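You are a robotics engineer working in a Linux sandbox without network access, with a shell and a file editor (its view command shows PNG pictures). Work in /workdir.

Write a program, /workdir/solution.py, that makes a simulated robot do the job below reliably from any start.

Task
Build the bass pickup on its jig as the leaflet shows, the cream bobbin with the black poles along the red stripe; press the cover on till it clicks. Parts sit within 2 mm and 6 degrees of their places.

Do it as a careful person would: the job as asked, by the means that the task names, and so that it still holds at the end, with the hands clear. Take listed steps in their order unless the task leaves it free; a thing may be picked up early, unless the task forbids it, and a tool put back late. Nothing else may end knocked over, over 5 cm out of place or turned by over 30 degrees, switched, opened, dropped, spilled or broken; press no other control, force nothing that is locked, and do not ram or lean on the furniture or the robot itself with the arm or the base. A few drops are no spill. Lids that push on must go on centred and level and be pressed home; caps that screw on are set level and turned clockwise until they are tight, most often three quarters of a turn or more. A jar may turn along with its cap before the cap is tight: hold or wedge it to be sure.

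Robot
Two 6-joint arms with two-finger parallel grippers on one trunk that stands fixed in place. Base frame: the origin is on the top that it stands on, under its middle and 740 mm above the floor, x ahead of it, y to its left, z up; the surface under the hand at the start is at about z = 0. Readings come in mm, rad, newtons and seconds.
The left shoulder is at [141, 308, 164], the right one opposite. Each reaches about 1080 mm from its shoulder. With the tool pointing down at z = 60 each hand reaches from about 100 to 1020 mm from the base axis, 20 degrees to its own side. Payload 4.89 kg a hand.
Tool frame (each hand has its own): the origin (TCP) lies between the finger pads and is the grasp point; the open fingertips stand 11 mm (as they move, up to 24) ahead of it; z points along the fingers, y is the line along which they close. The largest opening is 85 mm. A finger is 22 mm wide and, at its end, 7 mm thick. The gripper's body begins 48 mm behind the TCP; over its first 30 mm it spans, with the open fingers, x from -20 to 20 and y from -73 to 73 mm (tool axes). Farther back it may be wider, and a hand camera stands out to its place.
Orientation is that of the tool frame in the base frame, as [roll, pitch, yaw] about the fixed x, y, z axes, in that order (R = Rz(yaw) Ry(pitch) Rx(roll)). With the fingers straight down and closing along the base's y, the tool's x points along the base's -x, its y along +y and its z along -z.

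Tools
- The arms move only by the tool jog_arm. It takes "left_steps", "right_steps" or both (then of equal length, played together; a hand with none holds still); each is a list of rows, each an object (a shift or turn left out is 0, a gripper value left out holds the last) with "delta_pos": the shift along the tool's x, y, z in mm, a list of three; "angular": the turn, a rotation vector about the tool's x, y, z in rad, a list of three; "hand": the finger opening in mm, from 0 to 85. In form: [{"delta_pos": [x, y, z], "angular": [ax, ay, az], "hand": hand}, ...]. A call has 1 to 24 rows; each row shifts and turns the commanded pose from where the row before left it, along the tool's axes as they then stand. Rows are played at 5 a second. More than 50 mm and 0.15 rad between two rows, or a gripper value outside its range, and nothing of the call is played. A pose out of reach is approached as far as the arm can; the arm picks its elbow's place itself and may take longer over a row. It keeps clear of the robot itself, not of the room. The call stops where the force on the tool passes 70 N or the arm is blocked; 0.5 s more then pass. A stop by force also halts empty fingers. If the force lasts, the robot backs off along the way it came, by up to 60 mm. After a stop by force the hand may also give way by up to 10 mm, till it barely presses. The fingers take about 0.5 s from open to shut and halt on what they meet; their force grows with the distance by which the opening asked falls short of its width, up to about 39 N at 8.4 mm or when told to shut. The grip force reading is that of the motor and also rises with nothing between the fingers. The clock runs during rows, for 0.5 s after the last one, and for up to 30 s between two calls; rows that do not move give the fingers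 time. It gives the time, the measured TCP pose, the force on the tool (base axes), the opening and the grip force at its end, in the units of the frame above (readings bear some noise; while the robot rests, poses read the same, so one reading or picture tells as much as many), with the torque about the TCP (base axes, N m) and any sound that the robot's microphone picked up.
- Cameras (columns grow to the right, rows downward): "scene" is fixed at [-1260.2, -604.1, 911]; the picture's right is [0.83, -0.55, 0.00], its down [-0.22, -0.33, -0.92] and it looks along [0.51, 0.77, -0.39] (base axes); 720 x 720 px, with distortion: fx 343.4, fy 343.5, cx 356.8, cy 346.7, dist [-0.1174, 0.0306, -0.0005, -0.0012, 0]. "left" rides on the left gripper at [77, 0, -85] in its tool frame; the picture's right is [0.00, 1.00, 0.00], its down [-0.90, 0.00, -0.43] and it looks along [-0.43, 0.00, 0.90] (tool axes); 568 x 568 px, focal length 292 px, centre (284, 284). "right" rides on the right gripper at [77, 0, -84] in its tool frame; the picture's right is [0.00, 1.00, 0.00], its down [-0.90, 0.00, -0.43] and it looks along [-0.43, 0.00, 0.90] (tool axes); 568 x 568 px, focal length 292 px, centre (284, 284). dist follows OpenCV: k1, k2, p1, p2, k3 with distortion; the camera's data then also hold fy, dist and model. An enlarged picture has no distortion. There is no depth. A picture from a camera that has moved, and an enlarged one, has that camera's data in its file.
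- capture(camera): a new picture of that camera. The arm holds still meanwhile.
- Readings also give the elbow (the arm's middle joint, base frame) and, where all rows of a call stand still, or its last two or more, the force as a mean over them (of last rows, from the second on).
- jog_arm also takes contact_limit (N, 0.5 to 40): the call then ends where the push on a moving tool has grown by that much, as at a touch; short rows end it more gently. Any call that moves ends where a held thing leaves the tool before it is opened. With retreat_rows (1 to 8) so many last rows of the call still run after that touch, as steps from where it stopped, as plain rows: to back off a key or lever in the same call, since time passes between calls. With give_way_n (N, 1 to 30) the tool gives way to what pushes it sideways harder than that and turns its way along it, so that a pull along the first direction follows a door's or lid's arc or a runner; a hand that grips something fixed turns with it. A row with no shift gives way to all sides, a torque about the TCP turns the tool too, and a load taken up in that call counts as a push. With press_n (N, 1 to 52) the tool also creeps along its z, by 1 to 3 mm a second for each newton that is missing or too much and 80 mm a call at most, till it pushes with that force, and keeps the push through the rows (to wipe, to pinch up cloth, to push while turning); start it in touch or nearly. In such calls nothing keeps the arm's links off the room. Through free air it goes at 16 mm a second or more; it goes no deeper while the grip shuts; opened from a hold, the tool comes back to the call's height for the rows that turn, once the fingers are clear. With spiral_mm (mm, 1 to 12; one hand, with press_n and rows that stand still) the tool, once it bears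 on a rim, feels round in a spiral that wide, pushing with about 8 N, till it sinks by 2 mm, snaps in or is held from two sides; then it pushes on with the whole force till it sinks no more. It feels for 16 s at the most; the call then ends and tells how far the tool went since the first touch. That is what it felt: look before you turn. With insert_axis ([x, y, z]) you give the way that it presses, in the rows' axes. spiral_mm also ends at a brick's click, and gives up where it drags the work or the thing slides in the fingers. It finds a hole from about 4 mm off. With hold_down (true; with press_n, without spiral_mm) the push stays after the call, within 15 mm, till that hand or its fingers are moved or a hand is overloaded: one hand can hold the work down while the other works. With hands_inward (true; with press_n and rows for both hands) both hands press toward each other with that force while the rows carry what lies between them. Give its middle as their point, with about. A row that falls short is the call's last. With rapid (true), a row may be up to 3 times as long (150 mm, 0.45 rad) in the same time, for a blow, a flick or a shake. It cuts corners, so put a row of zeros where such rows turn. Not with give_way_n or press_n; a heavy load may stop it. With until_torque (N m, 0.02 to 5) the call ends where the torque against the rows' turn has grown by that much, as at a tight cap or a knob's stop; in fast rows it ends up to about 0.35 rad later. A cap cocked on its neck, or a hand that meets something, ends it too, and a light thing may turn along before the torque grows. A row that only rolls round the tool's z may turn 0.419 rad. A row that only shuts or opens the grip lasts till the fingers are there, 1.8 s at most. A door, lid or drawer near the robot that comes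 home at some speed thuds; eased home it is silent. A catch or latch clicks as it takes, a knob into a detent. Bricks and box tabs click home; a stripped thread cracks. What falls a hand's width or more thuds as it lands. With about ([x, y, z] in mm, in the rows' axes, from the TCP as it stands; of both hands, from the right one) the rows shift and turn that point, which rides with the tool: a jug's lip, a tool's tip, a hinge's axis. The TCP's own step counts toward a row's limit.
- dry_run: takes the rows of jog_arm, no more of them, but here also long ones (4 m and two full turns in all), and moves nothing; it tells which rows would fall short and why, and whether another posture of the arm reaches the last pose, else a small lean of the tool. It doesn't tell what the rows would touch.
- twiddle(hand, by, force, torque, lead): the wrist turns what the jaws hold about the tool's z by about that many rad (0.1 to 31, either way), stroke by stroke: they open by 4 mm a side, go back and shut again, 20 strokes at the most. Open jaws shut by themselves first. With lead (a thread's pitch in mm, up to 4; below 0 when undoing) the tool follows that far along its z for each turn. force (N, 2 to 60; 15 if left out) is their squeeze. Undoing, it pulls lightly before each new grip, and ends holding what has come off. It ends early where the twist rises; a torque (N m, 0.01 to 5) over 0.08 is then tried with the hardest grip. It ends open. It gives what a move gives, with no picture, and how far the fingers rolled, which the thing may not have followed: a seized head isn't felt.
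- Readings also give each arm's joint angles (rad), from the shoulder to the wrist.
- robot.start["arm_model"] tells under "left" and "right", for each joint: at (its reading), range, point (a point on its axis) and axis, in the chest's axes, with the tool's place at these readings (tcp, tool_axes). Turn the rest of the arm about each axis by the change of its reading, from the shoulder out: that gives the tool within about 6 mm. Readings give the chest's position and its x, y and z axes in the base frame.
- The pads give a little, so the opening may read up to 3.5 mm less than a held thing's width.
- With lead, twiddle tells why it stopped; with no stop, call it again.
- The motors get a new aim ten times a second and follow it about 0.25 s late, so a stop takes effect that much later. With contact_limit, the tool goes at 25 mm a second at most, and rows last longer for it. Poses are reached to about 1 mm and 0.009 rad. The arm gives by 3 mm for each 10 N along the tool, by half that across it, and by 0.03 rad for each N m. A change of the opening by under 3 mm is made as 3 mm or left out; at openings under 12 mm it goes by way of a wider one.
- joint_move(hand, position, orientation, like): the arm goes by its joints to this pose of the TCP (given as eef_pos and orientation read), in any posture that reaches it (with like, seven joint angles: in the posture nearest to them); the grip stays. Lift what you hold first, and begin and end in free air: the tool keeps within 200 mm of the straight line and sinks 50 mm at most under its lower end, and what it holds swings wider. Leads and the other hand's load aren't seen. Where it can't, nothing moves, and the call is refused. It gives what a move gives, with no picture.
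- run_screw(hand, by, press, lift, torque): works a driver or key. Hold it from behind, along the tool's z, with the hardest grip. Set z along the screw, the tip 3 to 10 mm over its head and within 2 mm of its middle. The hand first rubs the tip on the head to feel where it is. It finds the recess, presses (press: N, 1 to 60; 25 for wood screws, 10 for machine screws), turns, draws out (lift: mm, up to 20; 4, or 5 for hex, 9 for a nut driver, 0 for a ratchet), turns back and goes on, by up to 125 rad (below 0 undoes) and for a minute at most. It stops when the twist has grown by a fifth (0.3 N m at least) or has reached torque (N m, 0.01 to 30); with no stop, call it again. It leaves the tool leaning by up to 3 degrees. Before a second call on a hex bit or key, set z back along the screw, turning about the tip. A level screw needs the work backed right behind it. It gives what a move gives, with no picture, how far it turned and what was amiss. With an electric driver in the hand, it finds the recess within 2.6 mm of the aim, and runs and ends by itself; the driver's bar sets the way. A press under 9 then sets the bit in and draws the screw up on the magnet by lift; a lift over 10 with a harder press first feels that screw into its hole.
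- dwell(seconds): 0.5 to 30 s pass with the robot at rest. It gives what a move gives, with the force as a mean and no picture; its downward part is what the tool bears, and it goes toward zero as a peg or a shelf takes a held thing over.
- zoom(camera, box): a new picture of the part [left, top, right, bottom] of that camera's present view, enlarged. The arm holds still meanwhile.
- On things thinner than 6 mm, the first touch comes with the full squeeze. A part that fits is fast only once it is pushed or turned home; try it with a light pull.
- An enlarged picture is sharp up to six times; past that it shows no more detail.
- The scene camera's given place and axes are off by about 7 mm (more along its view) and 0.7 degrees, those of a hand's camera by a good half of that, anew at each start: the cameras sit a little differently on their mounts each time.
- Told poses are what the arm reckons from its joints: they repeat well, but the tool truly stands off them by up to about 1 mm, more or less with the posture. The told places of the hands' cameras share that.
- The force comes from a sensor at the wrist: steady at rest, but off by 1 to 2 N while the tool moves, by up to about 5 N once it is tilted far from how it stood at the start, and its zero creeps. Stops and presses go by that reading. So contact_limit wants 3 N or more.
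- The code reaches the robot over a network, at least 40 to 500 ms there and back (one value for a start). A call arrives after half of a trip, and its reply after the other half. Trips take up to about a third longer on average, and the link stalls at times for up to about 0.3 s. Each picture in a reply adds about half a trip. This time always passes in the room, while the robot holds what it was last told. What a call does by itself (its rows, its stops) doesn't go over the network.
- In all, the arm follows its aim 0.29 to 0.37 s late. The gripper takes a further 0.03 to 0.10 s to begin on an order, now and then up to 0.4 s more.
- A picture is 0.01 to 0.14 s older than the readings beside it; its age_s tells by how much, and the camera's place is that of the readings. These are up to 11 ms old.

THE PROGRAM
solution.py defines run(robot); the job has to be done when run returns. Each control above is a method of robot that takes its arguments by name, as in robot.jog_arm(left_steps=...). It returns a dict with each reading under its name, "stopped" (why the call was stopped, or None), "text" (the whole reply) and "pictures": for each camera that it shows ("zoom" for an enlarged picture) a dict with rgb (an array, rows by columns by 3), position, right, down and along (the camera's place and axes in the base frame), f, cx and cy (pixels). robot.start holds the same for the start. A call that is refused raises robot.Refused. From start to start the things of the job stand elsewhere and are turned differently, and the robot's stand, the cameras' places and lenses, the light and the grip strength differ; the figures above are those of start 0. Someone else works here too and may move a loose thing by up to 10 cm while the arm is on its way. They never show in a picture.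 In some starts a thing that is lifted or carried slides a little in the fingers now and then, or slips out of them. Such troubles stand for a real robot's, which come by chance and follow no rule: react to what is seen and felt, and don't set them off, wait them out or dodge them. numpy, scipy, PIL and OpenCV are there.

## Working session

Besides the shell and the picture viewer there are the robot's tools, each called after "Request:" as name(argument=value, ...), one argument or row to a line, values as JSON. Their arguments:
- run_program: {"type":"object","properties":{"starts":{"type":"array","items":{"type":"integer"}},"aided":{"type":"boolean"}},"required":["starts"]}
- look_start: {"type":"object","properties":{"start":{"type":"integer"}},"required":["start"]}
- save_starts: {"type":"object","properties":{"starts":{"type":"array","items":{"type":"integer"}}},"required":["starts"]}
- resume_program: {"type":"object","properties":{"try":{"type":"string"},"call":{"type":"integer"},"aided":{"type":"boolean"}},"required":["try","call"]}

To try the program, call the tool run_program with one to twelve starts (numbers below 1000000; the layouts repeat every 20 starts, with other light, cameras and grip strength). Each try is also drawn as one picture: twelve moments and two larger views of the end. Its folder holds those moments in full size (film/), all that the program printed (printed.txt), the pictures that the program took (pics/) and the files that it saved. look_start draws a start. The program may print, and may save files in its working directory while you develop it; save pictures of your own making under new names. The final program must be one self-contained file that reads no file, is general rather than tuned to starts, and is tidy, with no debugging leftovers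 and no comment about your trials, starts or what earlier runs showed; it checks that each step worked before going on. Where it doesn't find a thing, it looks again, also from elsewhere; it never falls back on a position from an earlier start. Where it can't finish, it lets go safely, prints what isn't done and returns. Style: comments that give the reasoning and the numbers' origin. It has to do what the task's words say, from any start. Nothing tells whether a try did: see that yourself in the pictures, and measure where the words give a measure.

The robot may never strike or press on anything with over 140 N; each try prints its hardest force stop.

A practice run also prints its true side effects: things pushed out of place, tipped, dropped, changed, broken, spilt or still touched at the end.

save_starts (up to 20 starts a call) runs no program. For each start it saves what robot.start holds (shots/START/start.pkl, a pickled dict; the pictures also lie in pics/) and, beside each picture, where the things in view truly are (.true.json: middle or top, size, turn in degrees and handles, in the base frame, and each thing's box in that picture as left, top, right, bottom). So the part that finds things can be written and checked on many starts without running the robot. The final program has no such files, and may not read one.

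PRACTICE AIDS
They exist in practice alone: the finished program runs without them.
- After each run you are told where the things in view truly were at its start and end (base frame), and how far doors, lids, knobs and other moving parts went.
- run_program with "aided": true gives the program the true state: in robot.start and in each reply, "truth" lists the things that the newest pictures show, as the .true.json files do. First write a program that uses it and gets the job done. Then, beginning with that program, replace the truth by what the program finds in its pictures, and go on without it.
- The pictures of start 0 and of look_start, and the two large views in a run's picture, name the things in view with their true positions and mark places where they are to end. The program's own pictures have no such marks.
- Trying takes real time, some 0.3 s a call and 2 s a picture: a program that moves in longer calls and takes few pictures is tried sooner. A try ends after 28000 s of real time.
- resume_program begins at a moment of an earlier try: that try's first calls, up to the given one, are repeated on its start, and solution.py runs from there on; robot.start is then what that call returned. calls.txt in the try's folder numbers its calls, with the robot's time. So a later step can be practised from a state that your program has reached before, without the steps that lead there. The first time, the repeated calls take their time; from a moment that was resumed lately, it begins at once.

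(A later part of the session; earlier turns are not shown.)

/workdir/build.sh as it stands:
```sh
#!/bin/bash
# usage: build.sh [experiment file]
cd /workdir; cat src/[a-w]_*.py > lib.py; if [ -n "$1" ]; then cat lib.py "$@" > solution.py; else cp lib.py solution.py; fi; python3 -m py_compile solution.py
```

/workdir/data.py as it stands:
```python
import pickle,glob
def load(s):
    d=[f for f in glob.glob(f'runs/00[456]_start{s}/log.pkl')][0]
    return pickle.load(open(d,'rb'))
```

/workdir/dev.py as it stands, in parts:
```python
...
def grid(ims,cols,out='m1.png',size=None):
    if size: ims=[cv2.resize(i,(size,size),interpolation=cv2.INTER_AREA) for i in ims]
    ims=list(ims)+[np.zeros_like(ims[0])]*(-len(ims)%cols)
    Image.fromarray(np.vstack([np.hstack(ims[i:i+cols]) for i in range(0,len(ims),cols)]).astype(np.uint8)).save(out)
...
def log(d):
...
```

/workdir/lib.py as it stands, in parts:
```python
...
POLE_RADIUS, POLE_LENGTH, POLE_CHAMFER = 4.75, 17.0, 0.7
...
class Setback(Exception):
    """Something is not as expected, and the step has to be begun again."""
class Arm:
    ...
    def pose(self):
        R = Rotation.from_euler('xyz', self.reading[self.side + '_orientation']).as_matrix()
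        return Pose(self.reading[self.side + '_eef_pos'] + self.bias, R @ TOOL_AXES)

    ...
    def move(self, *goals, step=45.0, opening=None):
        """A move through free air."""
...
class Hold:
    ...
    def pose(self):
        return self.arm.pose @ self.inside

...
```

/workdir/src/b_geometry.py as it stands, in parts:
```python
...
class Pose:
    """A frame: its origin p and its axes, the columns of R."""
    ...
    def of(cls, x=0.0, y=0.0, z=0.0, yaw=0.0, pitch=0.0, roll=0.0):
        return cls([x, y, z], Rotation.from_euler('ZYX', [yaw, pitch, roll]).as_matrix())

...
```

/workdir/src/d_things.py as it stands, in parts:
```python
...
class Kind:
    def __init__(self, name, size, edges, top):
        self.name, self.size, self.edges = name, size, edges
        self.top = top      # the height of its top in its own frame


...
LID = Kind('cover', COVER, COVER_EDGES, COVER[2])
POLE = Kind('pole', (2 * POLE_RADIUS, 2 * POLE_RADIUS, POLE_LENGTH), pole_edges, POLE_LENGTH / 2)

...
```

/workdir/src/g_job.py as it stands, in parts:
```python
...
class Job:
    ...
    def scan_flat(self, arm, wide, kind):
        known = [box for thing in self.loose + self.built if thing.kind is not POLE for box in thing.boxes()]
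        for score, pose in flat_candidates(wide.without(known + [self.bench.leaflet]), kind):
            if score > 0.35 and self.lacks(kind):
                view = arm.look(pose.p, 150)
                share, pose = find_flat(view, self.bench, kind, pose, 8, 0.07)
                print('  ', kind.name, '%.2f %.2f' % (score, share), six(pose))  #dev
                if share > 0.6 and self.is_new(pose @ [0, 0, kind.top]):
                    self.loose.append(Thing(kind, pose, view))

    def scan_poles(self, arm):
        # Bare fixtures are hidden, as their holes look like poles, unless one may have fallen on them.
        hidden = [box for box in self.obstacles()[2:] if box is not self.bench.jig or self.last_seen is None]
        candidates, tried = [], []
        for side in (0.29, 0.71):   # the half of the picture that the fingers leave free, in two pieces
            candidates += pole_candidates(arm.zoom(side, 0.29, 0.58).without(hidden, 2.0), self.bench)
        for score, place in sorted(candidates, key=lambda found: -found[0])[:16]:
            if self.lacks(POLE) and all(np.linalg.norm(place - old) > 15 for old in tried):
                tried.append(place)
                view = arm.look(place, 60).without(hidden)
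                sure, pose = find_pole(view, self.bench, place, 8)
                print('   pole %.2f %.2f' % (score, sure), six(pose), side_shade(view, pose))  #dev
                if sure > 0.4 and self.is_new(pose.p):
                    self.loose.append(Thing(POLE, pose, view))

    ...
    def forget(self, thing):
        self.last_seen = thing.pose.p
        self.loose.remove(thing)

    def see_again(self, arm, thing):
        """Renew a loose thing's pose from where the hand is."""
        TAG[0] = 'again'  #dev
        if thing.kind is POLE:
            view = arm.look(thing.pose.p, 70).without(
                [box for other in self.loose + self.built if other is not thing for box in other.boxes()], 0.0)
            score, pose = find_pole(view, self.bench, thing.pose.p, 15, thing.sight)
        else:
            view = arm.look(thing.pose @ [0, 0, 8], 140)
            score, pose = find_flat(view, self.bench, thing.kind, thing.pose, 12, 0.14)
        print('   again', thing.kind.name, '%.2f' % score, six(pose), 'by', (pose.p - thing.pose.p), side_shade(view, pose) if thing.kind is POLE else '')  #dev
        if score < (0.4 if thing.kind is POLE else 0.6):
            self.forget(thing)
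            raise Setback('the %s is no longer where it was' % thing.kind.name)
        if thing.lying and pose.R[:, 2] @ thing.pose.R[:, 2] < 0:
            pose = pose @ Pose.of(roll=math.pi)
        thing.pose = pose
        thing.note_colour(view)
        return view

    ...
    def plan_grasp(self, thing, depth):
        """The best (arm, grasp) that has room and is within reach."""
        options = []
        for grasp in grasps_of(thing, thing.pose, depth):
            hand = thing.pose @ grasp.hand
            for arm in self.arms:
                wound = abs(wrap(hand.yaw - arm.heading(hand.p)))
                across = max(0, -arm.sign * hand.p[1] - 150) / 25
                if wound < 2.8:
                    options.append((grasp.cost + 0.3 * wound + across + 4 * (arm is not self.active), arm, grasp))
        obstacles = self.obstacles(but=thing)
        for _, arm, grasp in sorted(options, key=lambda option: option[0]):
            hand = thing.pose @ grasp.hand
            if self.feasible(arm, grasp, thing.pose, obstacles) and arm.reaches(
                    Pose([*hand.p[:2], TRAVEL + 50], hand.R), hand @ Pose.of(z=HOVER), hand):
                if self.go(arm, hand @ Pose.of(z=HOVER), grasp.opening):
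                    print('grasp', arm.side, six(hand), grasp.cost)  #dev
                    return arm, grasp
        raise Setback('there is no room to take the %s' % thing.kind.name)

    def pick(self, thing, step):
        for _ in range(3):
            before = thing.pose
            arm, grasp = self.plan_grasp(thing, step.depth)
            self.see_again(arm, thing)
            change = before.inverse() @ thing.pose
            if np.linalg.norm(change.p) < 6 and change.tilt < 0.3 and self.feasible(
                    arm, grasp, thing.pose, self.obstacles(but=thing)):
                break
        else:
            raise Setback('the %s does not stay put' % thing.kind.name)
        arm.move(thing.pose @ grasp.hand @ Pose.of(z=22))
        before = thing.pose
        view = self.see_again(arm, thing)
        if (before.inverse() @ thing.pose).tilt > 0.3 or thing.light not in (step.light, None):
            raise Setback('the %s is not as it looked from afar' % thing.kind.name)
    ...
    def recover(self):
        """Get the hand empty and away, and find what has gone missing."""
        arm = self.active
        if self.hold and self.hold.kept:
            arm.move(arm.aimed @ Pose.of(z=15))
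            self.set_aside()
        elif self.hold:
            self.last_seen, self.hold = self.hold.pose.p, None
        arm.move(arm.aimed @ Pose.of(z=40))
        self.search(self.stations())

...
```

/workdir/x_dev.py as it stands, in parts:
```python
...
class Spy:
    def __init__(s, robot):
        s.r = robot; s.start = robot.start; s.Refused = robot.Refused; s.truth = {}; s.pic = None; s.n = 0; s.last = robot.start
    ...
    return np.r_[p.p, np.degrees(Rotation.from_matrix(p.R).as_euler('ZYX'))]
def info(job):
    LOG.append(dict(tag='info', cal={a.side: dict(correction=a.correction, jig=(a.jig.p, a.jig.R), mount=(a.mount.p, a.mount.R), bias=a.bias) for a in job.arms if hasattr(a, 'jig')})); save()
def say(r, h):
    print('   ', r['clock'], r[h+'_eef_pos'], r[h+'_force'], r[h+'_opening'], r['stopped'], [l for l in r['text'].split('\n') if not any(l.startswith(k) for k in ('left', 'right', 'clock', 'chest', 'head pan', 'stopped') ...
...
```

View /workdir/m1.png

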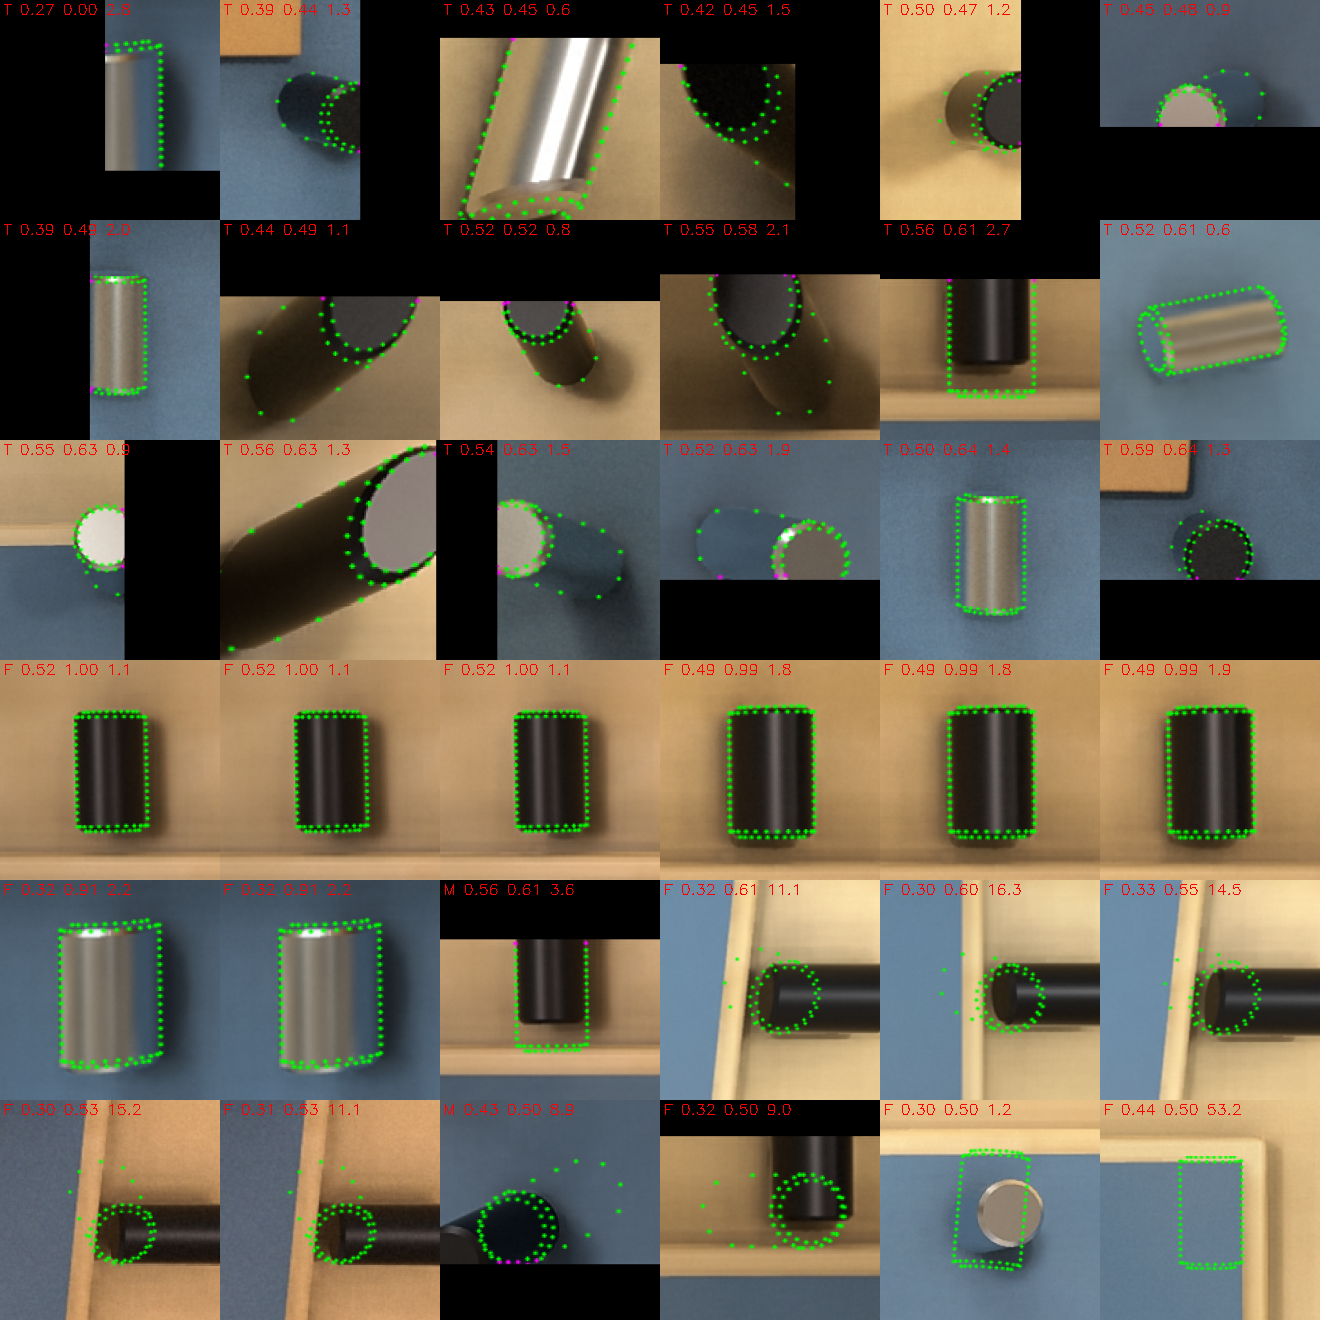

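```bash
cd /workdir && cat > ed.py <<'E'
def sub(f,a,b):
    f='/workdir/src/'+f; s=open(f).read(); assert s.count(a)==1,(f,a,s.count(a)); open(f,'w').write(s.replace(a,b))
E
python3 - <<'E'
from ed import sub
sub('g_job.py','if sure > 0.4 and self.is_new','if sure > POLE.sure and self.is_new')
sub('g_job.py','if share > 0.6 and self.is_new','if share > kind.sure and self.is_new')
sub('g_job.py','if score < (0.4 if thing.kind is POLE else 0.6):','if score < thing.kind.sure:')
sub('d_things.py','''    def __init__(self, name, size, edges, top):
        self.name, self.size, self.edges = name, size, edges
        self.top = top      # the height of its top in its own frame
''','''    def __init__(self, name, size, edges, top, sure=0.6):
        self.name, self.size, self.edges = name, size, edges
        self.top = top      # the height of its top in its own frame
        self.sure = sure    # the score that shadows and other things' edges do not reach
''')
sub('d_things.py','pole_edges, POLE_LENGTH / 2)','pole_edges, POLE_LENGTH / 2, sure=0.47)')
sub('g_job.py','''        raise Setback('there is no room to take the %s' % thing.kind.name)
''','''        # It, or what seems to be in the way, may have been moved since.
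        for other in [other for other in self.loose if np.linalg.norm(other.pose.p - thing.pose.p) < 80]:
            self.forget(other)
        self.last_seen = thing.pose.p
        raise Setback('there is no room to take the %s' % thing.kind.name)
''')
sub('g_job.py','''            self.see_again(arm, thing)
            change =''','''            self.see_again(arm, thing)
            if thing.light not in (step.light, None):
                raise Setback('this %s has the other colour' % thing.kind.name)
            change =''')
sub('g_job.py','''        arm.move(arm.aimed @ Pose.of(z=40))
        self.search''','''        if arm.aim[2] < 90:
            arm.move(arm.aimed @ Pose.of(z=40))
        self.search''')
E
./build.sh x_dev.py
cat > show.sh <<'E'
#!/bin/bash
# usage: show.sh run [pattern]
grep -v "  move\|  pic \|held \|built \|  jig\|touch\|proud\|lowered\|rubbed\|at grasp\|lining\|again \(p\|b\|c\)\|^scan\|^   pole\|^   cover\|^   bobbin\|^   baseplate" /workdir/runs/$1/printed.txt | cut -c1-150
E
chmod +x show.sh
python3 - <<'E'
s=open('/workdir/x_dev.py').read()
s=s.replace("def info(job):\n","def info(job):\n    print(*['.'*99]*0)\n") if 0 else s
E
```

```text
(no output)
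```

Request:
run_program(
  starts=[6,0],
  aided=true,
)

```text
start 6: the program ran to its end; ended at 881 s after 581 calls; force stops 0; side effects: none; picture: runs/016_start6/film.png
truly, at the start (base frame, mm): brass baseplate middle [410.0, 125.0, 22.0], turned -90.0 degrees; cream wound bobbin middle [390.0, -30.0, 16.0], turned -93.0 degrees; black pole piece middle [338.0, 80.0, 18.0], turned 40.0 degrees; black wound bobbin middle [467.0, -79.0, 16.0], turned 71.0 degrees; silver pole piece middle [443.0, -295.0, 9.0], turned -53.0 degrees; pickup cover middle [441.0, -177.0, 14.0], turned 24.0 degrees; leaflet middle [610.0, -36.0, 133.0], turned -89.0 degrees; drum tension gauge middle [860.0, 160.0, 112.0], turned -90.0 degrees; drum key middle [829.0, 299.0, 66.0], turned -70.0 degrees; board wiper middle [850.0, -100.0, 75.0], turned -10.0 degrees; blue parts board middle [335.0, -30.0, 9.0], turned -90.0 degrees; pickup jig middle [305.0, -30.0, 23.0], turned -90.0 degrees
truly, at the end (base frame, mm): brass baseplate middle [305.0, -30.0, 34.0], turned -90.0 degrees; cream wound bobbin middle [293.0, -29.0, 39.0], turned -90.0 degrees; black pole piece middle [293.0, -20.0, 41.0], turned 78.0 degrees; black pole piece middle [294.0, -58.0, 41.0], turned -31.0 degrees; black pole piece middle [294.0, -1.0, 41.0], turned 100.0 degrees; black pole piece middle [293.0, -39.0, 41.0], turned -34.0 degrees; black wound bobbin middle [317.0, -29.0, 39.0], turned -90.0 degrees; silver pole piece middle [317.0, -1.0, 41.0], turned -80.0 degrees; silver pole piece middle [317.0, -39.0, 41.0], turned 39.0 degrees; silver pole piece middle [317.0, -20.0, 41.0], turned 83.0 degrees; silver pole piece middle [317.0, -58.0, 41.0], turned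 36.0 degrees; pickup cover middle [305.0, -30.0, 43.0], turned -90.0 degrees
78 -0.4  -0.43] [-0.2   0.11 -0.09] 
scan right [ 288.99 -143.06  190.     34.38    0.      0.  ] ['cover']
      pic 147 scan
      move [-0.04 -0.16  0.07] [ 0.21 -0.11  0.26] 
scan right [ 230.   -160.    190.      8.59   25.21    0.  ] ['cover']
      pic 148 scan
      move [ 0.18 -0.2  -0.33] [ 0.15  0.11 -0.03] 
scan right [ 428.99 -303.06  190.     34.38    0.      0.  ] ['cover']
      pic 149 scan
      move [ 0.58  0.3  -0.53] [ 0.15  0.11 -0.03] 
scan right [ 288.99 -303.06  190.     34.38    0.      0.  ] ['cover']
      pic 150 scan
      move [ 0.26 -0.26 -0.23] [0.03 0.   0.02] 
scan right [ 230.   -320.    190.      8.59   25.21    0.  ] ['cover']
      pic 151 scan
      move [-0.26 -0.33  0.67] [0.09 0.17 0.09] 
scan right [364.23 -29.24 390.     0.     0.     0.  ] ['cover']
      pic 152 scan
      move [-0.16 -0.43  0.47] [ 0.09 -0.11  0.09] 
scan right [ 364.23 -179.24  260.      0.      0.      0.  ] ['cover']
      pic 153 scan
      move [-0.04  0.44  0.67] [ 0.09 -0.29  0.09] 
scan right [ 215.   -180.    260.      0.     25.21    0.  ] ['cover']
      pic 154 scan
      move [-0.52 -0.12 -0.03] [-0.03  0.23  0.21] 
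scan right [428.99 143.06 190.   -34.38   0.     0.  ] ['cover']
      pic 155 scan
      move [ 0.58  0.48 -0.03] [-0.03  0.   -0.21] 
scan right [288.99 143.06 190.   -34.38   0.     0.  ] ['cover']
      pic 156 scan
      move [0.06 0.64 0.07] [0.08 0.06 0.09] 
scan right [230.   160.   190.    -8.59  25.21   0.  ] ['cover']
      pic 157 scan
      move [-1.44 -0.26  0.47] [0.11 0.   0.03] 
      move [ 0.11 -0.08 -0.63] [ 0.09 -0.11 -0.09] 
      move [ 0.12 -0.64 -0.23] [-0.15 -0.11  0.09] 
scan left [428.99 303.06 190.   -34.38   0.     0.  ] ['cover']
      pic 158 scan
      move [0.82 0.36 0.27] [-0.21  0.11 -0.02] 
scan left [288.99 303.06 190.   -34.38   0.     0.  ] ['cover']
      pic 159 scan
      move [ 0.21 -0.38  0.57] [ 0.02 -0.11 -0.09] 
scan left [230.   320.   190.    -8.59  25.21   0.  ] ['cover']
      pic 160 scan
      move [0.38 0.16 0.07] [0.02 0.11 0.03] 
scan left [364.23 -29.24 390.     0.     0.     0.  ] ['cover']
      pic 161 scan
      move [0.78 0.26 0.07] [0.02 0.11 0.03] 
scan left [364.23 120.76 260.     0.     0.     0.  ] ['cover']
      pic 162 scan
      move [0.11 0.12 0.47] [ 0.02  0.   -0.21] 
scan left [215.   180.   260.     0.    25.21   0.  ] ['cover']
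      pic 163 scan
Stopped: no cover can be found
      move [0.31 0.02 0.07] [-0.17  0.    0.26] 
Not done: cover

start 0: the program ran to its end; ended at 424 s after 359 calls; force stops 0; side effects: none; picture: runs/016_start0/film.png
truly, at the start (base frame, mm): brass baseplate middle [310.0, 225.0, 22.0], turned -90.0 degrees; cream wound bobbin middle [290.0, 70.0, 16.0], turned -93.0 degrees; black pole piece middle [246.0, 329.0, 9.0], turned -68.0 degrees; black pole piece middle [290.0, 317.0, 9.0], turned 93.0 degrees; black wound bobbin middle [340.0, 70.0, 16.0], turned -87.0 degrees; silver pole piece middle [286.0, -228.0, 9.0], turned -149.0 degrees; silver pole piece middle [326.0, -207.0, 9.0], turned -51.0 degrees; pickup cover middle [317.0, -132.0, 14.0], turned -21.0 degrees; leaflet middle [493.0, 65.0, 133.0], turned -91.0 degrees; blue parts board middle [235.0, 70.0, 9.0], turned -90.0 degrees; pickup jig middle [205.0, 70.0, 23.0], turned -90.0 degrees; drum key middle [729.0, 399.0, 66.0], turned -70.0 degrees; drum tension gauge middle [760.0, 260.0, 112.0], turned -90.0 degrees
truly, at the end (base frame, mm): brass baseplate middle [205.0, 70.0, 34.0], turned -90.0 degrees; cream wound bobbin middle [194.0, 70.0, 39.0], turned -90.0 degrees; black pole piece middle [41.0, 100.0, 9.0], turned -1.0 degrees; black pole piece middle [94.0, 90.0, 18.0], turned 8.0 degrees; black wound bobbin middle [217.0, 69.0, 42.0], turned -91.0 degrees; silver pole piece middle [154.0, -189.0, 9.0], turned 158.0 degrees; silver pole piece middle [286.0, -228.0, 9.0], turned -149.0 degrees; pickup cover middle [317.0, -132.0, 14.0], turned -21.0 degrees
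  -8.72  -0.26  -1.22 -22.8 ]
      move [ 0.35  0.04 -0.03] [-0.09 -0.23 -0.09] 
scan left [215.   180.   260.     0.    25.21   0.  ] ['bobbin']
      pic 135 scan
      move [ 0.05  0.4  -0.53] [0.21 0.   0.09] 
scan left [ 329.51 -143.06  190.     34.38    0.      0.  ] ['bobbin']
      pic 136 scan
      pic 137 scan
   bobbin 0.45 0.45 [206.95   0.25   2.79   0.5    0.51 -15.32]
      pic 138 scan
   bobbin 0.36 0.26 [156.88 -90.87  29.    89.94   0.     0.  ]
      move [ 0.45 -0.16 -0.13] [0.21 0.   0.03] 
scan left [ 230.   -160.    190.      8.59   25.21    0.  ] ['bobbin']
      pic 139 scan
      pic 140 scan
   bobbin 0.36 0.31 [206.75   1.14  -0.    -0.77  -0.     0.  ]
      move [-0.25  0.64 -0.33] [0.21 0.   0.03] 
scan left [ 230.   -160.    190.      8.59   25.21    0.  ] ['bobbin']
      pic 141 scan
      pic 142 scan
   bobbin 0.37 0.26 [205.17   1.56  -0.    -1.83  -0.    -0.01]
      pic 143 scan
   bobbin 0.35 0.29 [144.29 -84.15   9.    89.92  -0.01  -0.  ]
      move [ 2.15 -0.16 -0.23] [ 0.    0.11 -0.09] 
      move [ 0.09 -0.06 -0.23] [0.09 0.   0.32] 
      move [ 1.08 -0.2   0.57] [0.44 0.11 0.02] 
scan right [ 329.51 -303.06  190.     34.38    0.      0.  ] ['bobbin']
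      pic 144 scan
      move [ 0.39 -0.26  0.07] [-0.08 -0.11 -0.09] 
scan right [ 230.   -320.    190.      8.59   25.21    0.  ] ['bobbin']
      pic 145 scan
      move [ 0.39 -0.26  0.07] [-0.08 -0.11 -0.09] 
scan right [ 230.   -320.    190.      8.59   25.21    0.  ] ['bobbin']
      pic 146 scan
      move [-0.76 -0.18  0.07] [ 0.21 -0.11  0.09] 
scan right [264.75  69.82 390.     0.     0.     0.  ] ['bobbin']
      pic 147 scan
      pic 148 scan
   bobbin 0.39 0.25 [124.   373.8   29.    44.35   0.     0.  ]
      pic 149 scan
   bobbin 0.38 0.34 [303.22 192.43  29.     0.01  -0.     0.  ]
      pic 150 scan
   bobbin 0.37 0.33 [ 624.7  -421.42    9.    131.32   -0.      0.  ]
      move [0.14 0.12 0.27] [ 0.21 -0.23  0.09] 
scan right [264.75 -80.18 260.     0.     0.     0.  ] ['bobbin']
      pic 151 scan
      move [-0.51 -0.16  0.27] [-0.21  0.17  0.02] 
scan right [ 215.   -180.    260.      0.     25.21    0.  ] ['bobbin']
      pic 152 scan
      pic 153 scan
   bobbin 0.36 0.28 [  19.14 -454.1    17.     52.03    0.     -0.  ]
Stopped: no black bobbin can be found
      move [-0.31 -0.86  0.17] [0.17 0.23 0.09] 
Not done: black bobbin, silver pole, silver pole, silver pole, silver pole, black pole, black pole, black pole, black pole, cover
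```

```bash
cd /workdir && ./show.sh 016_start6 | tail -32; grep -A32 "STEP 11" runs/016_start6/printed.txt | grep -v " move\| pic" | head -32 | cut -c1-140; echo; grep -A75 "STEP 2" runs/016_start0/printed.txt | grep -v " move" | head -56 | cut -c1-140
```

```text
STEP 2 black bobbin 201.7
grasp right [467.25 -78.45  42.84  71.18   0.01   0.01] 0.0
STEP 3 silver pole 245.1
grasp right [209.05  44.35  43.77  45.     0.01   0.  ] 0.0
STEP 4 silver pole 285.1
grasp right [226.44  71.58  43.77  45.     0.01   0.01] 0.0
STEP 5 silver pole 323.1
grasp right [ 319.7  -299.91   34.77   -0.     -0.      0.  ] 0.0
STEP 6 silver pole 363.4
grasp right [ 440.98 -295.09   34.77   -0.     -0.     -0.  ] 0.0
STEP 7 black pole 404.1
grasp right [204.5  116.56  43.77  67.5   -0.01  -0.01] 0.0
   stop [-0.11 -0.06 11.41] [ 0.  -1.  -0.1]
   stop [-0.21  0.04 11.21] [ 0.1 -0.5  0.2]
STEP 8 black pole 442.0
grasp left [186.54 237.29  35.62 112.5  -25.22  -0.01] 14.4
aside [214.16  60.49  17.5  112.5    0.     0.  ] [216.25  55.47  44.48 112.5  -25.19   0.  ]
grasp left [214.16  60.49  43.77 -45.     0.     0.  ] 0.0
   stop [ 0.15 -0.01 11.31] [-0.5  0.3  1. ]
STEP 9 black pole 528.4
grasp left [337.37  80.48  43.77 -22.5   -0.01   0.  ] 0.0
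STEP 10 black pole 568.1
grasp left [ 352.18 -187.24   43.77  -45.     -0.      0.  ] 0.0
STEP 11 cover 606.4
grasp left [ 441.16 -176.57   32.74   23.52   -0.03    0.  ] 0.0
   stop [ 0.42 -0.45  1.59] [-0.9 -0.8  1.9]
   stop [-0.08 -0.35  1.59] [-0.5 -0.7  1.8]
   press -0.5 [-3.9  2.6 32.7] 38.0 ['heard: snap']
the left arm was stopped on its way; trying again
STEP 11 cover 652.7
Stopped: no cover can be found
Not done: cover
STEP 11 cover 606.4
grasp left [ 441.16 -176.57   32.74   23.52   -0.03    0.  ] 0.0
   again cover 1.00 [ 440.21 -176.55    9.04   23.55   -0.1     0.01] by [-0.96  0.01  0.03] 
   again cover 0.99 [ 439.93 -176.71    9.04   23.57   -0.13    0.01] by [-0.28 -0.16  0.01] 
   at grasp [ 0.21 -0.36 -0.11  0.07  0.02 -0.1 ] [-0.4 -0.3  1. ]
   held 0.96 [ -0.22   0.02 -23.39  -0.    -0.1    0.12] was [ -0.2  -23.72  -0.02]
   jig [304.64 -29.01 -89.89] 1.00
   built bobbin 0.00 [ -0.73 -11.21  -0.21]
   built bobbin 0.00 [-0.64 11.98  0.03]
   held 0.99 [ -0.22   0.03 -23.38   0.02  -0.04   0.09] was [ -0.22 -23.39  -0.1 ]
   jig [304.23 -29.24 -90.05] 1.00
   built bobbin 0.00 [ -0.73 -11.21  -0.21]
   built bobbin 0.00 [-0.64 11.98  0.03]
   rubbed [ 0.42 -0.35  5.39] [-0.7 -0.6  1. ] False
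   stop [ 0.42 -0.45  1.59] [-0.9 -0.8  1.9]
   stop [-0.08 -0.35  1.59] [-0.5 -0.7  1.8]
   lowered [-0.08 -0.35  1.59] [-0.5 -0.7  1.8] bottom 0.0 True
   touch 1.3
   press -0.5 [-3.9  2.6 32.7] 38.0 ['heard: snap']
--
STEP 11 cover 652.7
scan left [ 469.93 -176.71  190.      0.      0.      0.  ] ['cover']
scan left [ 439.93 -146.71  190.     90.      0.      0.  ] ['cover']
scan left [ 439.93 -206.71  190.    -90.      0.      0.  ] ['cover']
scan left [428.99 -16.94 190.   -34.38   0.     0.  ] ['cover']
scan left [288.99 -16.94 190.   -34.38   0.     0.  ] ['cover']
scan left [230.     0.   190.    -8.59  25.21   0.  ] ['cover']
scan left [428.99 143.06 190.   -34.38   0.     0.  ] ['cover']
scan left [288.99 143.06 190.   -34.38   0.     0.  ] ['cover']
scan left [230.   160.   190.    -8.59  25.21   0.  ] ['cover']
scan left [428.99 303.06 190.   -34.38   0.     0.  ] ['cover']

STEP 2 black bobbin 170.9
grasp right [340.    70.22  42.83  92.99   0.     0.01] 0.0
      pic 45 again
   again bobbin 0.97 [340.08  69.7    8.95  93.02   0.06  -0.  ] by [ 0.08 -0.51 -0.05] 
      pic 46 again
   again bobbin 0.98 [339.65  69.81   8.94  92.81   0.07  -0.  ] by [-0.43  0.11 -0.  ] 
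   lining 0.27 -0.09
   at grasp [ 0.08 -0.25 -0.32  0.1   0.05  0.04] [-0.6  0.2  0.3]
      pic 47 held
   held 0.95 [  0.68   0.05 -34.36 179.9    0.41   0.1 ] was [ -0.05 -33.53   0.05]
   jig [204.88  69.8  -90.17] 1.00
   built baseplate 0.96 [ 0.03  0.41 -0.35]
      pic 48 held
   held 0.88 [  0.94   0.03 -34.66 179.95   0.68   0.21] was [  0.68 -34.36   0.41]
   jig [204.8   69.73 -90.22] 1.00
   built baseplate 0.00 [-0.    0.4  -0.35]
   rubbed [-0.08  0.07  4.7 ] [-0.4  0.   0.8] False
   stop [-0.08 -0.13  4.3 ] [-0.3  0.4  1. ]
   stop [-0.18 -0.23  4.2 ] [-0.5  0.6  1. ]
   lowered [-0.18 -0.23  4.2 ] [-0.5  0.6  1. ] bottom 2.9 True
   touch 2.8
      pic 49 set
   jig [204.75  69.82 -90.2 ] 1.00
   built bobbin 0.41 [-0.62 11.76 -0.55]
   proud 2.7 [0.4076923076923077] []
the black bobbin is not in its seat; trying again
STEP 2 black bobbin 207.4
scan right [246.95  69.68 190.     0.     0.     0.  ] ['bobbin']
      pic 50 scan
scan right [216.95  99.68 190.    90.     0.     0.  ] ['bobbin']
      pic 51 scan
scan right [216.95  39.68 190.   -90.     0.     0.  ] ['bobbin']
      pic 52 scan
      pic 53 scan
   bobbin 0.40 0.39 [ -13.93    8.16   17.   -179.84   -0.     -0.  ]
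      pic 54 scan
   bobbin 0.37 0.37 [ 27.61 -19.97  29.    89.67  -0.    -0.01]
scan right [329.51  16.94 190.    34.38   0.     0.  ] ['bobbin']
      pic 55 scan
scan right [230.     0.   190.     8.59  25.21   0.  ] ['bobbin']
      pic 56 scan
scan right [230.     0.   190.     8.59  25.21   0.  ] ['bobbin']
      pic 57 scan
scan right [ 329.51 -143.06  190.     34.38    0.      0.  ] ['bobbin']
      pic 58 scan
      pic 59 scan
   bobbin 0.35 0.39 [206.99  -1.96   8.37   3.64   4.99   0.95]
scan right [ 230.   -160.    190.      8.59   25.21    0.  ] ['bobbin']
      pic 60 scan
scan right [ 230.   -160.    190.      8.59   25.21    0.  ] ['bobbin']
      pic 61 scan
scan right [ 329.51 -303.06  190.     34.38    0.      0.  ] ['bobbin']
      pic 62 scan
scan right [ 230.   -320.    190.      8.59   25.21    0.  ] ['bobbin']
      pic 63 scan
scan right [ 230.   -320.    190.      8.59   25.21    0.  ] ['bobbin']
```

```bash
cd /workdir && grep -A3 "press -0.5" runs/016_start6/printed.txt | cut -c1-400; grep -A40 "STEP 2" runs/016_start0/printed.txt | grep -A22 "pic 47"| cut -c1-120; cat > t20.py <<'E'
from dev import *
V,I=log('016_start0')
ims=[V[i].rgb for i in (47,48,49)]
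ims+=[cv2.resize(V[i].rgb[120:420,130:430],(568,568),interpolation=cv2.INTER_CUBIC).clip(0,255) for i in (50,51,52)]
grid(ims,3)
for i in (48,49,50): print([(t['name'][:12],t['centre'],t['yaw'],t['tilt'],t['foot_top_z']) for t in V[i].meta['truth'] if 'bobbin' in t['name'] or 'base' in t['name']])
E
python3 t20.py
```

```text
   press -0.5 [-3.9  2.6 32.7] 38.0 ['heard: snap']
      move [0. 0. 0.] [0. 0. 0.] stopped in row 3 (left hand): the held thing left the tool; the commanded pose is now the measured one
the left arm was stopped on its way; trying again
STEP 11 cover 652.7
      pic 47 held
   held 0.95 [  0.68   0.05 -34.36 179.9    0.41   0.1 ] was [ -0.05 -33.53   0.05]
   jig [204.88  69.8  -90.17] 1.00
   built baseplate 0.96 [ 0.03  0.41 -0.35]
      move [ 0.19 -0.08 -0.09] [ 0.12  0.28 -0.07] 
      pic 48 held
   held 0.88 [  0.94   0.03 -34.66 179.95   0.68   0.21] was [  0.68 -34.36   0.41]
   jig [204.8   69.73 -90.22] 1.00
   built baseplate 0.00 [-0.    0.4  -0.35]
      move [ 0.22 -0.01 -0.1 ] [-0.31  0.01 -0.25] 
   rubbed [-0.08  0.07  4.7 ] [-0.4  0.   0.8] False
   stop [-0.08 -0.13  4.3 ] [-0.3  0.4  1. ]
   stop [-0.18 -0.23  4.2 ] [-0.5  0.6  1. ]
   lowered [-0.18 -0.23  4.2 ] [-0.5  0.6  1. ] bottom 2.9 True
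      move [-0.52 -0.14 -0.3 ] [-0.19  0.01 -0.25] 
      move [0.38 0.56 0.15] [ 0.03 -0.11  0.32] 
   touch 2.8
      move [-0.12 -0.14 -2.75] [ 0.09  0.11 -0.21] 
      pic 49 set
   jig [204.75  69.82 -90.2 ] 1.00
   built bobbin 0.41 [-0.62 11.76 -0.55]
   proud 2.7 [0.4076923076923077] []
the black bobbin is not in its seat; trying again
[('brass basepl', [205.0, 70.0, 34.0], -90.0, 0, [29.0, 38.0]), ('cream wound ', [194.0, 70.0, 39.0], -90.0, 0, [32.0, 45.0]), ('black wound ', [218.0, 69.0, 49.0], -90.0, 1, [42.0, 56.0])]
[('brass basepl', [205.0, 70.0, 34.0], -90.0, 0, [29.0, 38.0]), ('cream wound ', [194.0, 70.0, 39.0], -90.0, 0, [32.0, 45.0]), ('black wound ', [217.0, 69.0, 42.0], -91.0, 4, [32.0, 51.0])]
[('brass basepl', [205.0, 70.0, 34.0], -90.0, 0, [29.0, 38.0]), ('cream wound ', [194.0, 70.0, 39.0], -90.0, 0, [32.0, 45.0]), ('black wound ', [217.0, 69.0, 42.0], -91.0, 4, [32.0, 51.0])]
```

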